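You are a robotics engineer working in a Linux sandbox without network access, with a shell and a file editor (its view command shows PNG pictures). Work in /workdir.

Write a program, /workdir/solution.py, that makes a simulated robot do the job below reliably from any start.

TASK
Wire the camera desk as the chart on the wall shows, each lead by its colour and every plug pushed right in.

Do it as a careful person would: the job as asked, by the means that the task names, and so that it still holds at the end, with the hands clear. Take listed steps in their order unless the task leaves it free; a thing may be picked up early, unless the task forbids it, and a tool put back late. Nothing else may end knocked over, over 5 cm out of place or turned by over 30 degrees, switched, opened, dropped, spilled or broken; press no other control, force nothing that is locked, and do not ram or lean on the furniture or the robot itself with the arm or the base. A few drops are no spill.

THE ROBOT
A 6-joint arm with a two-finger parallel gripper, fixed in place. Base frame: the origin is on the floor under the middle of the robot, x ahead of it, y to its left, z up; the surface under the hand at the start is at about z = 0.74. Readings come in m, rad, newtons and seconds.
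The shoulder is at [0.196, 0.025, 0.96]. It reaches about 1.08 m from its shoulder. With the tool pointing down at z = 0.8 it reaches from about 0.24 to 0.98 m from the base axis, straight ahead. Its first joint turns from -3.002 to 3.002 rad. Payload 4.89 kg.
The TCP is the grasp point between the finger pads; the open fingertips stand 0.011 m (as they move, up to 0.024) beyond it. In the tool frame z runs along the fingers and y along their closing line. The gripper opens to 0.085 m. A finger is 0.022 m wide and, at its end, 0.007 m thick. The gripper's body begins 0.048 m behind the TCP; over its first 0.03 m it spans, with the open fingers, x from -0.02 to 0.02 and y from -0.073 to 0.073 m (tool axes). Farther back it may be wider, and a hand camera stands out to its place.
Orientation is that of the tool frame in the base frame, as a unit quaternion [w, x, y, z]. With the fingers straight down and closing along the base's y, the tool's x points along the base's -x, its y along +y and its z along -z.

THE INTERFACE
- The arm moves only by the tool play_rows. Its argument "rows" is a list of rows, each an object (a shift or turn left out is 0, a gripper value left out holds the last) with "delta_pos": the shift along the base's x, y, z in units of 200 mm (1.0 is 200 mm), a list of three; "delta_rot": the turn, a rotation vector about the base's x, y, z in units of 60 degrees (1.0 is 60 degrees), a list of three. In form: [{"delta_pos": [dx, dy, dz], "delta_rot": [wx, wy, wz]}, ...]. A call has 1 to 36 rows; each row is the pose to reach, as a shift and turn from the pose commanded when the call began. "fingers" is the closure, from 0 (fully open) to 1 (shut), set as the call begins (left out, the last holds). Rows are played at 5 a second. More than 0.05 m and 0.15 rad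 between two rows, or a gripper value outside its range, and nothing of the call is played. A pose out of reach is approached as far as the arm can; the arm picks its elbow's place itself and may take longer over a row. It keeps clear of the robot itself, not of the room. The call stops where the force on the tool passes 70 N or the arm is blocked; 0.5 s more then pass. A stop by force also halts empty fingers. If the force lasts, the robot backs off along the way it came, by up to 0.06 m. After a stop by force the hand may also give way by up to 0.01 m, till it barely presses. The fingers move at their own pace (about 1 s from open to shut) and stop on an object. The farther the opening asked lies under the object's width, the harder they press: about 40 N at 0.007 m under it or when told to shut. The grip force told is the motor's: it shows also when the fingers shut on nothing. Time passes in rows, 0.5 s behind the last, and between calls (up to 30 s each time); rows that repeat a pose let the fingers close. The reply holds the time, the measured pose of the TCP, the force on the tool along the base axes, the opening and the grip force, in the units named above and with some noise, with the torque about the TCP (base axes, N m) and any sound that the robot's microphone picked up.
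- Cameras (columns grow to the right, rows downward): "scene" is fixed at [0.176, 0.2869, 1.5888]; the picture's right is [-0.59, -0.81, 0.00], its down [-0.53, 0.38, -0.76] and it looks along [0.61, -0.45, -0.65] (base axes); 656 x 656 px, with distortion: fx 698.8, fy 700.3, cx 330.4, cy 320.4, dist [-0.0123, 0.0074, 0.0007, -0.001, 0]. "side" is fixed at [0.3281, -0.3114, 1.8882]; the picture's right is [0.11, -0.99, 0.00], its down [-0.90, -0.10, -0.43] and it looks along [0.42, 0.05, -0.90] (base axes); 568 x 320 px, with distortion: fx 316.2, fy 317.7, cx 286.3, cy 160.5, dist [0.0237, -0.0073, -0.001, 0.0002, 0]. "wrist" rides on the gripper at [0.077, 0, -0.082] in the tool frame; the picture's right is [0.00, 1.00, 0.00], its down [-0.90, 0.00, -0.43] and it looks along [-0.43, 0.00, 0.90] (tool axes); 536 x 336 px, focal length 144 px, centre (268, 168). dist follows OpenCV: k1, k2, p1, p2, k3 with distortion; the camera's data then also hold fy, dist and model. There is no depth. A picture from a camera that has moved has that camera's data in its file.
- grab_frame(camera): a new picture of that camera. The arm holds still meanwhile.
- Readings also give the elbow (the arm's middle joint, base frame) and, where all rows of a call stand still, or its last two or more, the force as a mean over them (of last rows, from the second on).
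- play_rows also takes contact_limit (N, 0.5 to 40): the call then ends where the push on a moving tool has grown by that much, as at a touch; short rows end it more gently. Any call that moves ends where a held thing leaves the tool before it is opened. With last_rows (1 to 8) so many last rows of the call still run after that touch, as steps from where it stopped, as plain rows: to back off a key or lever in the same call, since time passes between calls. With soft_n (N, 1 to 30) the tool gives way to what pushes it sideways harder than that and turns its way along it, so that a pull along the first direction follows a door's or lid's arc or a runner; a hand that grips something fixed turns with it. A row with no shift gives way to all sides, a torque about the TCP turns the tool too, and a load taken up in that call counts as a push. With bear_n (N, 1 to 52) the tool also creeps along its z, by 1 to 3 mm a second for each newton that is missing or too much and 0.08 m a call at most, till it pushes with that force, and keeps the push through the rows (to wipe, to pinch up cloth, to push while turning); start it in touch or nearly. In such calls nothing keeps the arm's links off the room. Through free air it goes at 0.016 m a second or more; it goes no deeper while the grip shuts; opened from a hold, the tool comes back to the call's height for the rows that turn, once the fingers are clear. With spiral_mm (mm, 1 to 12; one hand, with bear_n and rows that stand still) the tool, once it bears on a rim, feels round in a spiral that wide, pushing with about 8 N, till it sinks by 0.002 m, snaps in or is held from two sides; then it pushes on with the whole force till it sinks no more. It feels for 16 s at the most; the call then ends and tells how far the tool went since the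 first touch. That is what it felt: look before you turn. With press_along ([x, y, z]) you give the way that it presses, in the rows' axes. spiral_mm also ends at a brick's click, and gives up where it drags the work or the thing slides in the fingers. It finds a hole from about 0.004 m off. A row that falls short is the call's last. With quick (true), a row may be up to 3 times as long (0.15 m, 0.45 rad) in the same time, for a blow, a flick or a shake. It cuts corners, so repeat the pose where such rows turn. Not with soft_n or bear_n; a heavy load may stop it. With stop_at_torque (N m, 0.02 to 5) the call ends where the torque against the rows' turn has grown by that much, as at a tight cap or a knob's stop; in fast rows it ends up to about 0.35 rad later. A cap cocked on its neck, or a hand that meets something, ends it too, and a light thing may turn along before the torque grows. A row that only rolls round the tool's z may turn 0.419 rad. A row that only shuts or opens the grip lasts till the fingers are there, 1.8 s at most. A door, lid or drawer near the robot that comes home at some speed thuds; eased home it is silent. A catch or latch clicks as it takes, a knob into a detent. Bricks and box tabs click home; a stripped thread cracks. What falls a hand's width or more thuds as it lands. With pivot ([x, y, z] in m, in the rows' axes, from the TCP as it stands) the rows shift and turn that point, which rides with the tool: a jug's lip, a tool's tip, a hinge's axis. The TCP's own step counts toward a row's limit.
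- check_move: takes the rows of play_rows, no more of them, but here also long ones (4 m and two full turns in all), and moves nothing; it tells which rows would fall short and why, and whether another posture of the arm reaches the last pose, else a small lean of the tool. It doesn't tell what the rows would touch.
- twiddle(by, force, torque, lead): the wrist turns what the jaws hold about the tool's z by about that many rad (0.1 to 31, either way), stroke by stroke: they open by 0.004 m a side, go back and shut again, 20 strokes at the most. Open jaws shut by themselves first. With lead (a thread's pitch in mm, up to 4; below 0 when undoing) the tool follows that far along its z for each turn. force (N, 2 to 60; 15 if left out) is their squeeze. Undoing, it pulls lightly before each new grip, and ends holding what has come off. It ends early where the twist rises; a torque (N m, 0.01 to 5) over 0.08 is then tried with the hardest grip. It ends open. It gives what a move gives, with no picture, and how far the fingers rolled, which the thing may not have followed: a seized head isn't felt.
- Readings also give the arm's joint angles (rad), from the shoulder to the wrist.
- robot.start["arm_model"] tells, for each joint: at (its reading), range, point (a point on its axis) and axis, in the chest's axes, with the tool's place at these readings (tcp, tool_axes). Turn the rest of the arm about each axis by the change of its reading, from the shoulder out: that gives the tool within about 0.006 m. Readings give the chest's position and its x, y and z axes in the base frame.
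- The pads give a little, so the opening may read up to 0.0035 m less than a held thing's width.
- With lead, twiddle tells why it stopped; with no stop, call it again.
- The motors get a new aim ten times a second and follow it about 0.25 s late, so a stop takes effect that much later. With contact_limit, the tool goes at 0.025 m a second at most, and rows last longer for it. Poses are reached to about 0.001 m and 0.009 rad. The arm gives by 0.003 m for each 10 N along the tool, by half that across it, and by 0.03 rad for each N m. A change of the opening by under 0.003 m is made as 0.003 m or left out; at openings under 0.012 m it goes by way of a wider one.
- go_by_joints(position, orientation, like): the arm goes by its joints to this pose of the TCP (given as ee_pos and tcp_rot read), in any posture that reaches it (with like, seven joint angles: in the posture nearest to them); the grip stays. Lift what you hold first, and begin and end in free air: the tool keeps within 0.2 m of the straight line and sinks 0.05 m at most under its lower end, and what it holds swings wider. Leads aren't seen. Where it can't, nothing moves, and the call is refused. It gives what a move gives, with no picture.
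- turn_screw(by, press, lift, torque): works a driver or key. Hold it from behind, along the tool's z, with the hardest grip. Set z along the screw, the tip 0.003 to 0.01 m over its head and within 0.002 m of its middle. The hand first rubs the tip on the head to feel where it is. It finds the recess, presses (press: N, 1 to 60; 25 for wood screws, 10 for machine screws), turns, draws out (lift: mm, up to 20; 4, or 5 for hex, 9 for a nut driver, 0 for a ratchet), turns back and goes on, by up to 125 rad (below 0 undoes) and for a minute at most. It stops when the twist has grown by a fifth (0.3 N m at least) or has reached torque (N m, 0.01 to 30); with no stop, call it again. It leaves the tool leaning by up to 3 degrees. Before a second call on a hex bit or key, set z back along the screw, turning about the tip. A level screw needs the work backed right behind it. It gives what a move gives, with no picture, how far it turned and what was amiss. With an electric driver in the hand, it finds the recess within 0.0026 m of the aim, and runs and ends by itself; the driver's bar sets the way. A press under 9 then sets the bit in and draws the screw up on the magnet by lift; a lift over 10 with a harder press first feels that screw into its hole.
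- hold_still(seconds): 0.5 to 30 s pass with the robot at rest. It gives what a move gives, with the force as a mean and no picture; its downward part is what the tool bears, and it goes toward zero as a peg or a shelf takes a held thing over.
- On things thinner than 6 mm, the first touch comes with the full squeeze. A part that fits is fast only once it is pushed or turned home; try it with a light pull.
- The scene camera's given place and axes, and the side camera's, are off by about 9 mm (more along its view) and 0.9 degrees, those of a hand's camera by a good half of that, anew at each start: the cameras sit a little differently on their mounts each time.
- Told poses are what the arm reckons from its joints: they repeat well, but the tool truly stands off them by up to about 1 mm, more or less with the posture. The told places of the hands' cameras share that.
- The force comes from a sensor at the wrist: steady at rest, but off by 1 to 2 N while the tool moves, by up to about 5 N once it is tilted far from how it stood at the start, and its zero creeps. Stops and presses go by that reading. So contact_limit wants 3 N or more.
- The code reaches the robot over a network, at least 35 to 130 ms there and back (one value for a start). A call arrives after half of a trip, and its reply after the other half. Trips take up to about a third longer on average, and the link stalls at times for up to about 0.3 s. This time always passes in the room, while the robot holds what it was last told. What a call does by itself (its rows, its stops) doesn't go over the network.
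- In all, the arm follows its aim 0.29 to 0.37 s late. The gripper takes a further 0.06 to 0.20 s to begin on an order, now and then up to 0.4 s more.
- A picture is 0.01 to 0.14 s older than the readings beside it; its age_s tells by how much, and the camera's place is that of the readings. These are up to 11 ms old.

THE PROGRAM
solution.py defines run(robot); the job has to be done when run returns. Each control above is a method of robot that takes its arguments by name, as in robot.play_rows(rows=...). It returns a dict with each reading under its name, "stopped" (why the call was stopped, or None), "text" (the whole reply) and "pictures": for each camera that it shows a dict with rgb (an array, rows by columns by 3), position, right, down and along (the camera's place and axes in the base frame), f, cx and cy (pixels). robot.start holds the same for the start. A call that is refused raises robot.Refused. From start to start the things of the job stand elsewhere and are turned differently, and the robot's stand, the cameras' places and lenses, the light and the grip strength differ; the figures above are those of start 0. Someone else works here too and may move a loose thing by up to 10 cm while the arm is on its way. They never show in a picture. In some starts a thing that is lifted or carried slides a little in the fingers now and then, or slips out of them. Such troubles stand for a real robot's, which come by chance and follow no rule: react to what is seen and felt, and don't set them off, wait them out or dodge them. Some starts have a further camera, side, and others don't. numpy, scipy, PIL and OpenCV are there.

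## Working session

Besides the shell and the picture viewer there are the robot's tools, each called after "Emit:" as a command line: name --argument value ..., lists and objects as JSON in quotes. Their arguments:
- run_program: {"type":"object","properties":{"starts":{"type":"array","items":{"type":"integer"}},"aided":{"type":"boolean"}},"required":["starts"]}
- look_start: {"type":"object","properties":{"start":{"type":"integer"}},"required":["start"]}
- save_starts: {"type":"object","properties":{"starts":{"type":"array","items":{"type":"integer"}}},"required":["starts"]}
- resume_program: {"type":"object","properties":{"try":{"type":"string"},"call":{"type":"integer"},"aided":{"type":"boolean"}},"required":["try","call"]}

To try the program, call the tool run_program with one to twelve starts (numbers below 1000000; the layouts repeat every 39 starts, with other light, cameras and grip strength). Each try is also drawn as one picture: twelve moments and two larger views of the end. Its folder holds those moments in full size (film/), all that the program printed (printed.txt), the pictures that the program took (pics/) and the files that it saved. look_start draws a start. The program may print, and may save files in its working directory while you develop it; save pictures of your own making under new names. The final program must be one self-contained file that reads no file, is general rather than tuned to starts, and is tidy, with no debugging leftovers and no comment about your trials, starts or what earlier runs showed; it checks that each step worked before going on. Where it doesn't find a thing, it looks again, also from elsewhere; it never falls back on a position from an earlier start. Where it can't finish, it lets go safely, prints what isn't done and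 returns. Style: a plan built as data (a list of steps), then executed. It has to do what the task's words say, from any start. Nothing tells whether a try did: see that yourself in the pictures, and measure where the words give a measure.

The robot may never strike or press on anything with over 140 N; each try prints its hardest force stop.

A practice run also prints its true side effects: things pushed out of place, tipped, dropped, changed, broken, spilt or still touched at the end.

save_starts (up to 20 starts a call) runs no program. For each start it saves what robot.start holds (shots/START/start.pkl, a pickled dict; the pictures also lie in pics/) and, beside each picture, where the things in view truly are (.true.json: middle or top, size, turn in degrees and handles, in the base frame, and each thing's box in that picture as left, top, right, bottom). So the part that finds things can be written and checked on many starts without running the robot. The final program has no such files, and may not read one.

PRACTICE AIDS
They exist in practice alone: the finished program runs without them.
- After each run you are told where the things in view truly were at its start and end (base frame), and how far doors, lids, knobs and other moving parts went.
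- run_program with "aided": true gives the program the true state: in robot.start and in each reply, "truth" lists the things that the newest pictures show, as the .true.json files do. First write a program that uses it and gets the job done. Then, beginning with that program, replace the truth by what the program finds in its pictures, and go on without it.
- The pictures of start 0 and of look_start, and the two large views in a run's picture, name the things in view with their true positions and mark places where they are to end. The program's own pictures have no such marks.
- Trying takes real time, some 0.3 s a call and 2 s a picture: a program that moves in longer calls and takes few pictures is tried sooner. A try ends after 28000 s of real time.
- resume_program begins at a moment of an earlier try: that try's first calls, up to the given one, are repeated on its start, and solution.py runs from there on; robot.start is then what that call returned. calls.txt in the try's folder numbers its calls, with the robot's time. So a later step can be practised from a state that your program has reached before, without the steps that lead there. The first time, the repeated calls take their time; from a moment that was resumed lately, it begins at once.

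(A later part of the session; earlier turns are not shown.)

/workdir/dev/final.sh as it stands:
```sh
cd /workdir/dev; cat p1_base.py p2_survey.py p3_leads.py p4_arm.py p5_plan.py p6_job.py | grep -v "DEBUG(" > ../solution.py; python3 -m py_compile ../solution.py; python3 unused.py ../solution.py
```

Emit:
run_program --starts '[249,251,252,253,254,255,258,259,261,262,263,264]' --aided true

```text
start 249: the program ran to its end; ended at 589 s after 391 calls; force stops 0; side effects: none; picture: runs/019_start249/film.png
truly, at the start (base frame, m): red lead middle [0.669, 0.092, 0.743]; red plug middle [0.784, 0.111, 0.747], turned -100.0 degrees; red plug middle [0.771, 0.037, 0.747], turned -100.0 degrees; blue lead middle [0.676, -0.045, 0.743]; blue plug middle [0.791, -0.03, 0.747], turned -102.0 degrees; blue plug middle [0.776, -0.104, 0.747], turned -101.0 degrees; yellow lead middle [0.7, -0.28, 0.743]; yellow plug middle [0.769, -0.187, 0.747], turned -56.0 degrees; yellow plug middle [0.812, -0.248, 0.747], turned -56.0 degrees; green lead middle [0.629, -0.399, 0.743]; green plug middle [0.742, -0.364, 0.747], turned -91.0 degrees; green plug middle [0.755, -0.423, 0.747], turned -86.0 degrees; purple lead middle [0.602, -0.574, 0.743]; purple plug middle [0.679, -0.488, 0.747], turned -61.0 degrees; purple plug middle [0.716, -0.554, 0.747], turned -61.0 degrees
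truly, at the end (base frame, m): red lead middle [0.721, 0.025, 0.763]; red plug middle [0.825, 0.114, 0.78], turned -89.0 degrees; red plug middle [0.826, -0.065, 0.78], turned -90.0 degrees; blue lead middle [0.719, -0.05, 0.76]; blue plug middle [0.825, 0.02, 0.78], turned -90.0 degrees; blue plug middle [0.825, -0.118, 0.78], turned -90.0 degrees; yellow lead middle [0.723, -0.266, 0.76]; yellow plug middle [0.825, -0.171, 0.78], turned -89.0 degrees; yellow plug middle [0.825, -0.36, 0.78], turned -90.0 degrees; green lead middle [0.729, -0.339, 0.763]; green plug middle [0.836, -0.223, 0.78], turned -90.0 degrees; green plug middle [0.836, -0.455, 0.78], turned -90.0 degrees; purple lead middle [0.737, -0.413, 0.767]; purple plug middle [0.825, -0.276, 0.78], turned -89.0 degrees; purple plug middle [0.825, -0.55, 0.78], turned -91.0 degrees
END {'tug': 1, 'TROUBLE': 0, 'search': 0, 'slid': 0} clock 588.7 filled 10 bad {}

start 251: the program ran to its end; ended at 554 s after 356 calls; force stops 0; side effects: none; picture: runs/019_start251/film.png
truly, at the start (base frame, m): red lead middle [0.588, 0.089, 0.743]; red plug middle [0.703, 0.105, 0.747], turned -101.0 degrees; red plug middle [0.689, 0.031, 0.747], turned -101.0 degrees; blue lead middle [0.638, -0.116, 0.743]; blue plug middle [0.72, -0.034, 0.747], turned -63.0 degrees; blue plug middle [0.753, -0.101, 0.747], turned -63.0 degrees; yellow lead middle [0.633, -0.259, 0.743]; yellow plug middle [0.718, -0.18, 0.747], turned -66.0 degrees; yellow plug middle [0.748, -0.249, 0.747], turned -65.0 degrees; green lead middle [0.591, -0.338, 0.745]; green plug middle [0.715, -0.32, 0.747], turned -96.0 degrees; green plug middle [0.706, -0.378, 0.747], turned -93.0 degrees; purple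 lead middle [0.505, -0.489, 0.743]; purple plug middle [0.612, -0.444, 0.747], turned -86.0 degrees; purple plug middle [0.617, -0.519, 0.747], turned -86.0 degrees
truly, at the end (base frame, m): red lead middle [0.671, 0.025, 0.763]; red plug middle [0.775, 0.115, 0.78], turned -90.0 degrees; red plug middle [0.775, -0.065, 0.78], turned -91.0 degrees; blue lead middle [0.669, -0.049, 0.76]; blue plug middle [0.775, 0.02, 0.78], turned -90.0 degrees; blue plug middle [0.775, -0.117, 0.78], turned -91.0 degrees; yellow lead middle [0.673, -0.265, 0.76]; yellow plug middle [0.775, -0.17, 0.78], turned -90.0 degrees; yellow plug middle [0.775, -0.36, 0.78], turned -90.0 degrees; green lead middle [0.68, -0.34, 0.76]; green plug middle [0.786, -0.223, 0.78], turned -90.0 degrees; green plug middle [0.786, -0.455, 0.78], turned -90.0 degrees; purple lead middle [0.687, -0.413, 0.767]; purple plug middle [0.775, -0.276, 0.78], turned -89.0 degrees; purple plug middle [0.775, -0.55, 0.78], turned -91.0 degrees
END {'tug': 1, 'TROUBLE': 0, 'search': 0, 'slid': 0} clock 553.5 filled 10 bad {}

start 252: the program ran to its end; ended at 596 s after 392 calls; force stops 0; side effects: none; picture: runs/019_start252/film.png
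truly, at the start (base frame, m): red lead middle [0.691, 0.163, 0.743]; red plug middle [0.801, 0.198, 0.747], turned -91.0 degrees; red plug middle [0.8, 0.123, 0.747], turned -91.0 degrees; blue lead middle [0.706, -0.072, 0.743]; blue plug middle [0.816, -0.036, 0.747], turned -91.0 degrees; blue plug middle [0.815, -0.111, 0.747], turned -91.0 degrees; yellow lead middle [0.643, -0.227, 0.743]; yellow plug middle [0.748, -0.178, 0.747], turned -84.0 degrees; yellow plug middle [0.756, -0.252, 0.747], turned -84.0 degrees; green lead middle [0.653, -0.414, 0.743]; green plug middle [0.758, -0.345, 0.747], turned -74.0 degrees; green plug middle [0.779, -0.417, 0.747], turned -74.0 degrees; purple lead middle [0.657, -0.556, 0.743]; purple plug middle [0.754, -0.491, 0.747], turned -75.0 degrees; purple plug middle [0.773, -0.563, 0.747], turned -75.0 degrees
truly, at the end (base frame, m): red lead middle [0.721, 0.024, 0.762]; red plug middle [0.825, 0.114, 0.78], turned -89.0 degrees; red plug middle [0.825, -0.065, 0.779], turned -90.0 degrees; blue lead middle [0.719, -0.048, 0.76]; blue plug middle [0.825, 0.019, 0.78], turned -89.0 degrees; blue plug middle [0.825, -0.118, 0.78], turned -90.0 degrees; yellow lead middle [0.723, -0.265, 0.759]; yellow plug middle [0.825, -0.171, 0.78], turned -89.0 degrees; yellow plug middle [0.825, -0.36, 0.78], turned -91.0 degrees; green lead middle [0.729, -0.339, 0.763]; green plug middle [0.836, -0.223, 0.78], turned -90.0 degrees; green plug middle [0.836, -0.455, 0.78], turned -90.0 degrees; purple lead middle [0.737, -0.413, 0.767]; purple plug middle [0.825, -0.276, 0.78], turned -89.0 degrees; purple plug middle [0.825, -0.55, 0.78], turned -91.0 degrees
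END {'tug': 2, 'TROUBLE': 0, 'search': 0, 'slid': 1} clock 595.7 filled 10 bad {}

start 253: the program ran to its end; ended at 611 s after 400 calls; force stops 0; side effects: none; picture: runs/019_start253/film.png
truly, at the start (base frame, m): red lead middle [0.532, -0.065, 0.743]; red plug middle [0.628, 0.0, 0.747], turned -75.0 degrees; red plug middle [0.647, -0.072, 0.747], turned -75.0 degrees; blue lead middle [0.509, -0.184, 0.743]; blue plug middle [0.617, -0.142, 0.747], turned -88.0 degrees; blue plug middle [0.619, -0.217, 0.747], turned -88.0 degrees; yellow lead middle [0.597, -0.453, 0.743]; yellow plug middle [0.694, -0.383, 0.747], turned -75.0 degrees; yellow plug middle [0.713, -0.455, 0.747], turned -75.0 degrees; green lead middle [0.444, -0.387, 0.743]; green plug middle [0.555, -0.327, 0.747], turned -79.0 degrees; green plug middle [0.569, -0.4, 0.747], turned -79.0 degrees; purple lead middle [0.536, -0.622, 0.743]; purple plug middle [0.648, -0.591, 0.747], turned -93.0 degrees; purple plug middle [0.644, -0.666, 0.747], turned -93.0 degrees
truly, at the end (base frame, m): red lead middle [0.621, -0.075, 0.763]; red plug middle [0.725, 0.015, 0.78], turned -89.0 degrees; red plug middle [0.725, -0.165, 0.78], turned -91.0 degrees; blue lead middle [0.619, -0.149, 0.76]; blue plug middle [0.725, -0.08, 0.78], turned -90.0 degrees; blue plug middle [0.725, -0.218, 0.78], turned -90.0 degrees; yellow lead middle [0.626, -0.388, 0.763]; yellow plug middle [0.725, -0.27, 0.78], turned -89.0 degrees; yellow plug middle [0.725, -0.46, 0.78], turned -90.0 degrees; green lead middle [0.631, -0.427, 0.766]; green plug middle [0.736, -0.323, 0.78], turned -90.0 degrees; green plug middle [0.736, -0.555, 0.78], turned -90.0 degrees; purple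 lead middle [0.636, -0.513, 0.77]; purple plug middle [0.725, -0.376, 0.78], turned -89.0 degrees; purple plug middle [0.725, -0.65, 0.78], turned -90.0 degrees
green lead, COOK MIC out: the fingers shut to 0.0067 m; looking again
END {'tug': 1, 'TROUBLE': 1, 'search': 0, 'slid': 0} clock 610.8 filled 10 bad {}

start 254: the program ran to its end; ended at 654 s after 424 calls; force stops 0; side effects: none; picture: runs/019_start254/film.png
truly, at the start (base frame, m): red lead middle [0.566, 0.183, 0.743]; red plug middle [0.681, 0.17, 0.747], turned -115.0 degrees; red plug middle [0.649, 0.102, 0.747], turned -115.0 degrees; blue lead middle [0.62, 0.024, 0.743]; blue plug middle [0.729, 0.062, 0.747], turned -90.0 degrees; blue plug middle [0.729, -0.013, 0.747], turned -90.0 degrees; yellow lead middle [0.623, -0.237, 0.743]; yellow plug middle [0.71, -0.161, 0.747], turned -68.0 degrees; yellow plug middle [0.739, -0.23, 0.747], turned -68.0 degrees; green lead middle [0.586, -0.289, 0.745]; green plug middle [0.71, -0.288, 0.747], turned -106.0 degrees; green plug middle [0.693, -0.36, 0.747], turned -108.0 degrees; purple lead middle [0.623, -0.419, 0.743]; purple plug middle [0.74, -0.414, 0.747], turned -105.0 degrees; purple plug middle [0.718, -0.485, 0.747], turned -106.0 degrees
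truly, at the end (base frame, m): red lead middle [0.671, 0.076, 0.762]; red plug middle [0.775, 0.165, 0.779], turned -89.0 degrees; red plug middle [0.775, -0.015, 0.78], turned -90.0 degrees; blue lead middle [0.669, 0.001, 0.76]; blue plug middle [0.775, 0.07, 0.78], turned -90.0 degrees; blue plug middle [0.775, -0.067, 0.78], turned -90.0 degrees; yellow lead middle [0.673, -0.215, 0.759]; yellow plug middle [0.775, -0.12, 0.78], turned -90.0 degrees; yellow plug middle [0.775, -0.31, 0.78], turned -91.0 degrees; green lead middle [0.679, -0.288, 0.763]; green plug middle [0.786, -0.173, 0.78], turned -90.0 degrees; green plug middle [0.786, -0.405, 0.78], turned -90.0 degrees; purple lead middle [0.687, -0.362, 0.767]; purple plug middle [0.775, -0.225, 0.78], turned -89.0 degrees; purple plug middle [0.775, -0.5, 0.78], turned -91.0 degrees
blue lead, HOB CAM out: the plug slipped out; looking again
END {'tug': 2, 'TROUBLE': 1, 'search': 8, 'slid': 0} clock 654.1 filled 10 bad {}

start 255: the program ran to its end; ended at 778 s after 518 calls; force stops 0; side effects: none; picture: runs/019_start255/film.png
truly, at the start (base frame, m): red lead middle [0.596, -0.042, 0.743]; red plug middle [0.71, -0.021, 0.747], turned -98.0 degrees; red plug middle [0.699, -0.095, 0.747], turned -98.0 degrees; blue lead middle [0.625, -0.213, 0.743]; blue plug middle [0.737, -0.2, 0.747], turned -102.0 degrees; blue plug middle [0.727, -0.274, 0.747], turned -103.0 degrees; yellow lead middle [0.606, -0.354, 0.743]; yellow plug middle [0.724, -0.335, 0.747], turned -96.0 degrees; yellow plug middle [0.704, -0.407, 0.747], turned -99.0 degrees; green lead middle [0.546, -0.55, 0.744]; green plug middle [0.638, -0.464, 0.747], turned -64.0 degrees; green plug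 middle [0.671, -0.532, 0.747], turned -64.0 degrees; purple lead middle [0.564, -0.621, 0.745]; purple plug middle [0.68, -0.631, 0.747], turned -114.0 degrees; purple plug middle [0.649, -0.699, 0.747], turned -114.0 degrees
truly, at the end (base frame, m): red lead middle [0.671, -0.125, 0.763]; red plug middle [0.775, -0.035, 0.78], turned -90.0 degrees; red plug middle [0.775, -0.215, 0.78], turned -90.0 degrees; blue lead middle [0.669, -0.2, 0.76]; blue plug middle [0.775, -0.131, 0.78], turned -89.0 degrees; blue plug middle [0.775, -0.268, 0.78], turned -90.0 degrees; yellow lead middle [0.673, -0.414, 0.759]; yellow plug middle [0.775, -0.321, 0.78], turned -89.0 degrees; yellow plug middle [0.775, -0.51, 0.78], turned -91.0 degrees; green lead middle [0.679, -0.492, 0.761]; green plug middle [0.786, -0.373, 0.78], turned -89.0 degrees; green plug middle [0.786, -0.605, 0.78], turned -91.0 degrees; purple lead middle [0.687, -0.562, 0.766]; purple plug middle [0.775, -0.425, 0.78], turned -89.0 degrees; purple plug middle [0.775, -0.7, 0.78], turned -91.0 degrees
END {'tug': 5, 'TROUBLE': 0, 'search': 0, 'slid': 0} clock 777.7 filled 10 bad {}

start 258: the program ran to its end; ended at 590 s after 391 calls; force stops 0; side effects: none; picture: runs/019_start258/film.png
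truly, at the start (base frame, m): red lead middle [0.492, -0.069, 0.743]; red plug middle [0.597, -0.019, 0.747], turned -84.0 degrees; red plug middle [0.605, -0.094, 0.747], turned -84.0 degrees; blue lead middle [0.563, -0.203, 0.743]; blue plug middle [0.676, -0.177, 0.747], turned -96.0 degrees; blue plug middle [0.667, -0.252, 0.747], turned -96.0 degrees; yellow lead middle [0.514, -0.379, 0.745]; yellow plug middle [0.609, -0.313, 0.747], turned -73.0 degrees; yellow plug middle [0.631, -0.388, 0.747], turned -77.0 degrees; green lead middle [0.565, -0.442, 0.743]; green plug middle [0.69, -0.442, 0.747], turned -108.0 degrees; green plug middle [0.668, -0.514, 0.747], turned -107.0 degrees; purple lead middle [0.51, -0.636, 0.743]; purple plug middle [0.621, -0.603, 0.747], turned -92.0 degrees; purple plug middle [0.618, -0.678, 0.747], turned -92.0 degrees
truly, at the end (base frame, m): red lead middle [0.621, -0.125, 0.762]; red plug middle [0.725, -0.035, 0.78], turned -89.0 degrees; red plug middle [0.725, -0.215, 0.78], turned -90.0 degrees; blue lead middle [0.619, -0.199, 0.76]; blue plug middle [0.725, -0.13, 0.78], turned -90.0 degrees; blue plug middle [0.725, -0.267, 0.78], turned -91.0 degrees; yellow lead middle [0.623, -0.416, 0.759]; yellow plug middle [0.725, -0.32, 0.78], turned -89.0 degrees; yellow plug middle [0.725, -0.51, 0.78], turned -91.0 degrees; green lead middle [0.63, -0.49, 0.76]; green plug middle [0.736, -0.373, 0.78], turned -89.0 degrees; green plug middle [0.736, -0.605, 0.78], turned -90.0 degrees; purple lead middle [0.637, -0.563, 0.766]; purple plug middle [0.725, -0.426, 0.78], turned -89.0 degrees; purple plug middle [0.725, -0.7, 0.78], turned -91.0 degrees
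END {'tug': 2, 'TROUBLE': 0, 'search': 0, 'slid': 0} clock 590.4 filled 10 bad {}

start 259: the program ran to its end; ended at 580 s after 380 calls; force stops 0; side effects: none; picture: runs/019_start259/film.png
truly, at the start (base frame, m): red lead middle [0.553, 0.08, 0.743]; red plug middle [0.668, 0.095, 0.747], turned -102.0 degrees; red plug middle [0.653, 0.021, 0.747], turned -102.0 degrees; blue lead middle [0.569, -0.098, 0.743]; blue plug middle [0.667, -0.041, 0.747], turned -78.0 degrees; blue plug middle [0.686, -0.114, 0.747], turned -80.0 degrees; yellow lead middle [0.579, -0.234, 0.743]; yellow plug middle [0.697, -0.224, 0.747], turned -102.0 degrees; yellow plug middle [0.674, -0.295, 0.747], turned -105.0 degrees; green lead middle [0.582, -0.381, 0.743]; green plug middle [0.704, -0.352, 0.747], turned -94.0 degrees; green plug middle [0.699, -0.426, 0.747], turned -94.0 degrees; purple lead middle [0.588, -0.605, 0.743]; purple plug middle [0.658, -0.514, 0.747], turned -56.0 degrees; purple plug middle [0.7, -0.576, 0.747], turned -56.0 degrees
truly, at the end (base frame, m): red lead middle [0.621, 0.025, 0.763]; red plug middle [0.725, 0.115, 0.78], turned -90.0 degrees; red plug middle [0.725, -0.065, 0.78], turned -90.0 degrees; blue lead middle [0.619, -0.049, 0.76]; blue plug middle [0.725, 0.02, 0.78], turned -89.0 degrees; blue plug middle [0.725, -0.118, 0.78], turned -90.0 degrees; yellow lead middle [0.623, -0.265, 0.759]; yellow plug middle [0.725, -0.17, 0.78], turned -89.0 degrees; yellow plug middle [0.725, -0.36, 0.78], turned -91.0 degrees; green lead middle [0.629, -0.339, 0.763]; green plug middle [0.736, -0.223, 0.78], turned -90.0 degrees; green plug middle [0.736, -0.455, 0.78], turned -90.0 degrees; purple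 lead middle [0.637, -0.413, 0.766]; purple plug middle [0.725, -0.276, 0.78], turned -89.0 degrees; purple plug middle [0.725, -0.55, 0.78], turned -90.0 degrees
END {'tug': 2, 'TROUBLE': 0, 'search': 0, 'slid': 0} clock 579.5 filled 10 bad {}

start 261: the program ran to its end; ended at 540 s after 358 calls; force stops 0; side effects: none; picture: runs/019_start261/film.png
truly, at the start (base frame, m): red lead middle [0.677, -0.03, 0.743]; red plug middle [0.754, 0.05, 0.747], turned -65.0 degrees; red plug middle [0.799, -0.015, 0.747], turned -68.0 degrees; blue lead middle [0.684, -0.06, 0.746]; blue plug middle [0.794, -0.071, 0.748], turned -114.0 degrees; blue plug middle [0.777, -0.128, 0.747], turned -108.0 degrees; yellow lead middle [0.617, -0.311, 0.743]; yellow plug middle [0.731, -0.288, 0.747], turned -97.0 degrees; yellow plug middle [0.722, -0.362, 0.747], turned -97.0 degrees; green lead middle [0.64, -0.499, 0.743]; green plug middle [0.754, -0.446, 0.747], turned -83.0 degrees; green plug middle [0.764, -0.52, 0.747], turned -83.0 degrees; purple lead middle [0.609, -0.663, 0.743]; purple plug middle [0.704, -0.596, 0.747], turned -74.0 degrees; purple plug middle [0.725, -0.668, 0.747], turned -74.0 degrees
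truly, at the end (base frame, m): red lead middle [0.721, -0.075, 0.763]; red plug middle [0.825, 0.015, 0.78], turned -90.0 degrees; red plug middle [0.825, -0.165, 0.78], turned -90.0 degrees; blue lead middle [0.719, -0.149, 0.76]; blue plug middle [0.825, -0.08, 0.78], turned -90.0 degrees; blue plug middle [0.825, -0.218, 0.78], turned -90.0 degrees; yellow lead middle [0.723, -0.365, 0.76]; yellow plug middle [0.825, -0.271, 0.78], turned -90.0 degrees; yellow plug middle [0.825, -0.46, 0.78], turned -91.0 degrees; green lead middle [0.729, -0.439, 0.763]; green plug middle [0.836, -0.323, 0.78], turned -90.0 degrees; green plug middle [0.836, -0.555, 0.78], turned -90.0 degrees; purple lead middle [0.737, -0.513, 0.767]; purple plug middle [0.825, -0.375, 0.78], turned -90.0 degrees; purple plug middle [0.825, -0.65, 0.78], turned -91.0 degrees
END {'tug': 1, 'TROUBLE': 0, 'search': 0, 'slid': 0} clock 540.2 filled 10 bad {}

start 262: the program ran to its end; ended at 592 s after 389 calls; force stops 0; side effects: none; picture: runs/019_start262/film.png
truly, at the start (base frame, m): red lead middle [0.546, 0.064, 0.745]; red plug middle [0.642, 0.134, 0.747], turned -72.0 degrees; red plug middle [0.662, 0.055, 0.748], turned -76.0 degrees; blue lead middle [0.588, -0.041, 0.743]; blue plug middle [0.698, -0.032, 0.747], turned -106.0 degrees; blue plug middle [0.69, -0.105, 0.747], turned -105.0 degrees; yellow lead middle [0.588, -0.172, 0.743]; yellow plug middle [0.703, -0.194, 0.747], turned -119.0 degrees; yellow plug middle [0.665, -0.256, 0.747], turned -119.0 degrees; green lead middle [0.577, -0.413, 0.743]; green plug middle [0.684, -0.348, 0.747], turned -76.0 degrees; green plug middle [0.703, -0.421, 0.747], turned -76.0 degrees;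 purple lead middle [0.601, -0.551, 0.743]; purple plug middle [0.713, -0.522, 0.747], turned -94.0 degrees; purple plug middle [0.708, -0.596, 0.747], turned -94.0 degrees
truly, at the end (base frame, m): red lead middle [0.671, 0.025, 0.763]; red plug middle [0.775, 0.115, 0.78], turned -89.0 degrees; red plug middle [0.775, -0.065, 0.78], turned -90.0 degrees; blue lead middle [0.669, -0.049, 0.76]; blue plug middle [0.775, 0.02, 0.78], turned -90.0 degrees; blue plug middle [0.775, -0.118, 0.78], turned -90.0 degrees; yellow lead middle [0.673, -0.265, 0.76]; yellow plug middle [0.775, -0.17, 0.78], turned -89.0 degrees; yellow plug middle [0.775, -0.36, 0.78], turned -91.0 degrees; green lead middle [0.679, -0.339, 0.763]; green plug middle [0.786, -0.223, 0.78], turned -90.0 degrees; green plug middle [0.786, -0.455, 0.78], turned -90.0 degrees; purple lead middle [0.687, -0.412, 0.767]; purple plug middle [0.775, -0.275, 0.78], turned -89.0 degrees; purple plug middle [0.775, -0.55, 0.78], turned -91.0 degrees
END {'tug': 2, 'TROUBLE': 0, 'search': 0, 'slid': 0} clock 592.0 filled 10 bad {}

start 263: the program ran to its end; ended at 509 s after 328 calls; force stops 0; side effects: none; picture: runs/019_start263/film.png
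truly, at the start (base frame, m): red lead middle [0.556, 0.118, 0.743]; red plug middle [0.672, 0.114, 0.747], turned -111.0 degrees; red plug middle [0.646, 0.044, 0.747], turned -111.0 degrees; blue lead middle [0.552, -0.057, 0.743]; blue plug middle [0.663, -0.023, 0.747], turned -92.0 degrees; blue plug middle [0.66, -0.098, 0.747], turned -92.0 degrees; yellow lead middle [0.52, -0.257, 0.746]; yellow plug middle [0.617, -0.19, 0.747], turned -72.0 degrees; yellow plug middle [0.633, -0.26, 0.748], turned -72.0 degrees; green lead middle [0.531, -0.327, 0.743]; green plug middle [0.656, -0.352, 0.747], turned -118.0 degrees; green plug middle [0.617, -0.417, 0.747], turned -118.0 degrees; purple lead middle [0.527, -0.569, 0.743]; purple plug middle [0.639, -0.539, 0.747], turned -94.0 degrees; purple plug middle [0.633, -0.614, 0.747], turned -94.0 degrees
truly, at the end (base frame, m): red lead middle [0.621, -0.025, 0.763]; red plug middle [0.725, 0.065, 0.78], turned -90.0 degrees; red plug middle [0.725, -0.115, 0.78], turned -90.0 degrees; blue lead middle [0.619, -0.099, 0.76]; blue plug middle [0.725, -0.03, 0.78], turned -90.0 degrees; blue plug middle [0.725, -0.168, 0.78], turned -90.0 degrees; yellow lead middle [0.623, -0.315, 0.759]; yellow plug middle [0.725, -0.22, 0.78], turned -89.0 degrees; yellow plug middle [0.725, -0.41, 0.78], turned -90.0 degrees; green lead middle [0.63, -0.39, 0.759]; green plug middle [0.736, -0.273, 0.78], turned -90.0 degrees; green plug middle [0.736, -0.505, 0.78], turned -90.0 degrees; purple lead middle [0.637, -0.462, 0.766]; purple plug middle [0.725, -0.325, 0.78], turned -90.0 degrees; purple plug middle [0.725, -0.6, 0.78], turned -92.0 degrees
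END {'tug': 0, 'TROUBLE': 0, 'search': 0, 'slid': 0} clock 508.8 filled 10 bad {}

start 264: the program ran to its end; ended at 690 s after 429 calls; force stops 0; side effects: none; picture: runs/019_start264/film.png
truly, at the start (base frame, m): red lead middle [0.487, -0.091, 0.743]; red plug middle [0.597, -0.055, 0.747], turned -91.0 degrees; red plug middle [0.596, -0.13, 0.747], turned -91.0 degrees; blue lead middle [0.58, -0.242, 0.743]; blue plug middle [0.684, -0.19, 0.747], turned -83.0 degrees; blue plug middle [0.694, -0.264, 0.747], turned -83.0 degrees; yellow lead middle [0.532, -0.341, 0.745]; yellow plug middle [0.641, -0.334, 0.748], turned -105.0 degrees; yellow plug middle [0.637, -0.394, 0.747], turned -100.0 degrees; green lead middle [0.556, -0.446, 0.743]; green plug middle [0.685, -0.47, 0.747], turned -130.0 degrees; green plug middle [0.637, -0.527, 0.747], turned -130.0 degrees; purple lead middle [0.6, -0.643, 0.743]; purple plug middle [0.715, -0.645, 0.747], turned -110.0 degrees; purple plug middle [0.69, -0.715, 0.747], turned -110.0 degrees
truly, at the end (base frame, m): red lead middle [0.621, -0.125, 0.762]; red plug middle [0.725, -0.035, 0.78], turned -90.0 degrees; red plug middle [0.725, -0.215, 0.78], turned -90.0 degrees; blue lead middle [0.619, -0.2, 0.76]; blue plug middle [0.725, -0.13, 0.78], turned -89.0 degrees; blue plug middle [0.725, -0.268, 0.78], turned -90.0 degrees; yellow lead middle [0.623, -0.415, 0.759]; yellow plug middle [0.725, -0.32, 0.78], turned -90.0 degrees; yellow plug middle [0.725, -0.51, 0.78], turned -90.0 degrees; green lead middle [0.631, -0.498, 0.76]; green plug middle [0.736, -0.373, 0.78], turned -90.0 degrees; green plug middle [0.736, -0.605, 0.78], turned -90.0 degrees;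 purple lead middle [0.637, -0.563, 0.767]; purple plug middle [0.725, -0.425, 0.78], turned -89.0 degrees; purple plug middle [0.725, -0.7, 0.78], turned -90.0 degrees
END {'tug': 3, 'TROUBLE': 0, 'search': 0, 'slid': 1} clock 689.6 filled 10 bad {}
```

```bash
cd /workdir/dev; bash final.sh; cp ../solution.py bak/solution_final2.py; md5sum ../solution.py; grep -c "" ../solution.py; grep -n -i "debug\|truth\|pickle\|open(" ../solution.py; sed -n '1,22p' ../solution.py; tail -48 ../solution.py
```

```text
unused def run
undefined set()
8db86005e3b9d4f221f148a70194fff9  ../solution.py
1456
"""Wire the camera desk as the wall chart shows.

The robot finds the row of units, reads the colours off the chart and measures the ports with its hand camera.
Each plug in turn is looked for, dragged free if other leads hem it in, taken by its body and pushed into its
port till it snaps. At the end every port is looked at, and a plug that is not right in is put right.
"""
from dataclasses import dataclass
from functools import cache
from itertools import product

import cv2
import numpy as np
from scipy.ndimage import gaussian_filter
from scipy.optimize import least_squares
from scipy.spatial import cKDTree
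from scipy.spatial.transform import Rotation

DESK_Z = 0.74
UP = np.array([0.0, 0.0, 1.0])

# The row of units, in its own frame: the origin is on the desk under the switcher's middle port,
# x runs into the front panels and y to the left.
    def withdraw(self):
        self.arm.travel(self.pose(*OVERVIEW), gap=OPEN)


# ---------------------------------------------------------------- the plan

@dataclass
class Step:
    name: str
    action: object
    port: str = None


PREPARATION = [Step("find the units", Job.find_units), Step("read the chart", Job.read_chart),
               Step("find the ports", Job.find_ports), Step("find the leads", Job.find_leads)]
CLOSING = [Step("see that every plug is right in", Job.inspect), Step("take the hand away", Job.withdraw)]


def wiring_plan(job, given_up):
    """The steps that are left, with the plugs in the best order for the way they lie."""
    _, order = min(best_orders(job.lying, job.filled, job.blocking).values(), default=(0.0, []))
    return [Step(f"plug the {job.colour_of(port)} lead into {port}", Job.connect, port)
            for port in order if port not in given_up] + CLOSING


def run(robot):
    job = Job(robot)
    for step in PREPARATION:
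        try:
            step.action(job)
        except Trouble as trouble:
            print(f"Not done: {step.name} ({trouble}). No lead is plugged in.")
            return
    given_up, replans = set(), 0
    plan = wiring_plan(job, given_up)
    while plan:
        step = plan.pop(0)
        try:
            if step.port:
                step.action(job, step.port, may_replan=replans < 12 and not given_up)
            else:
                step.action(job)
        except Replan:
            replans += 1
            plan = wiring_plan(job, given_up)
        except Trouble as trouble:
            print(f"{'Left for later' if step.port else 'Not done'}: {step.name} ({trouble}).")
            given_up.add(step.port)
```

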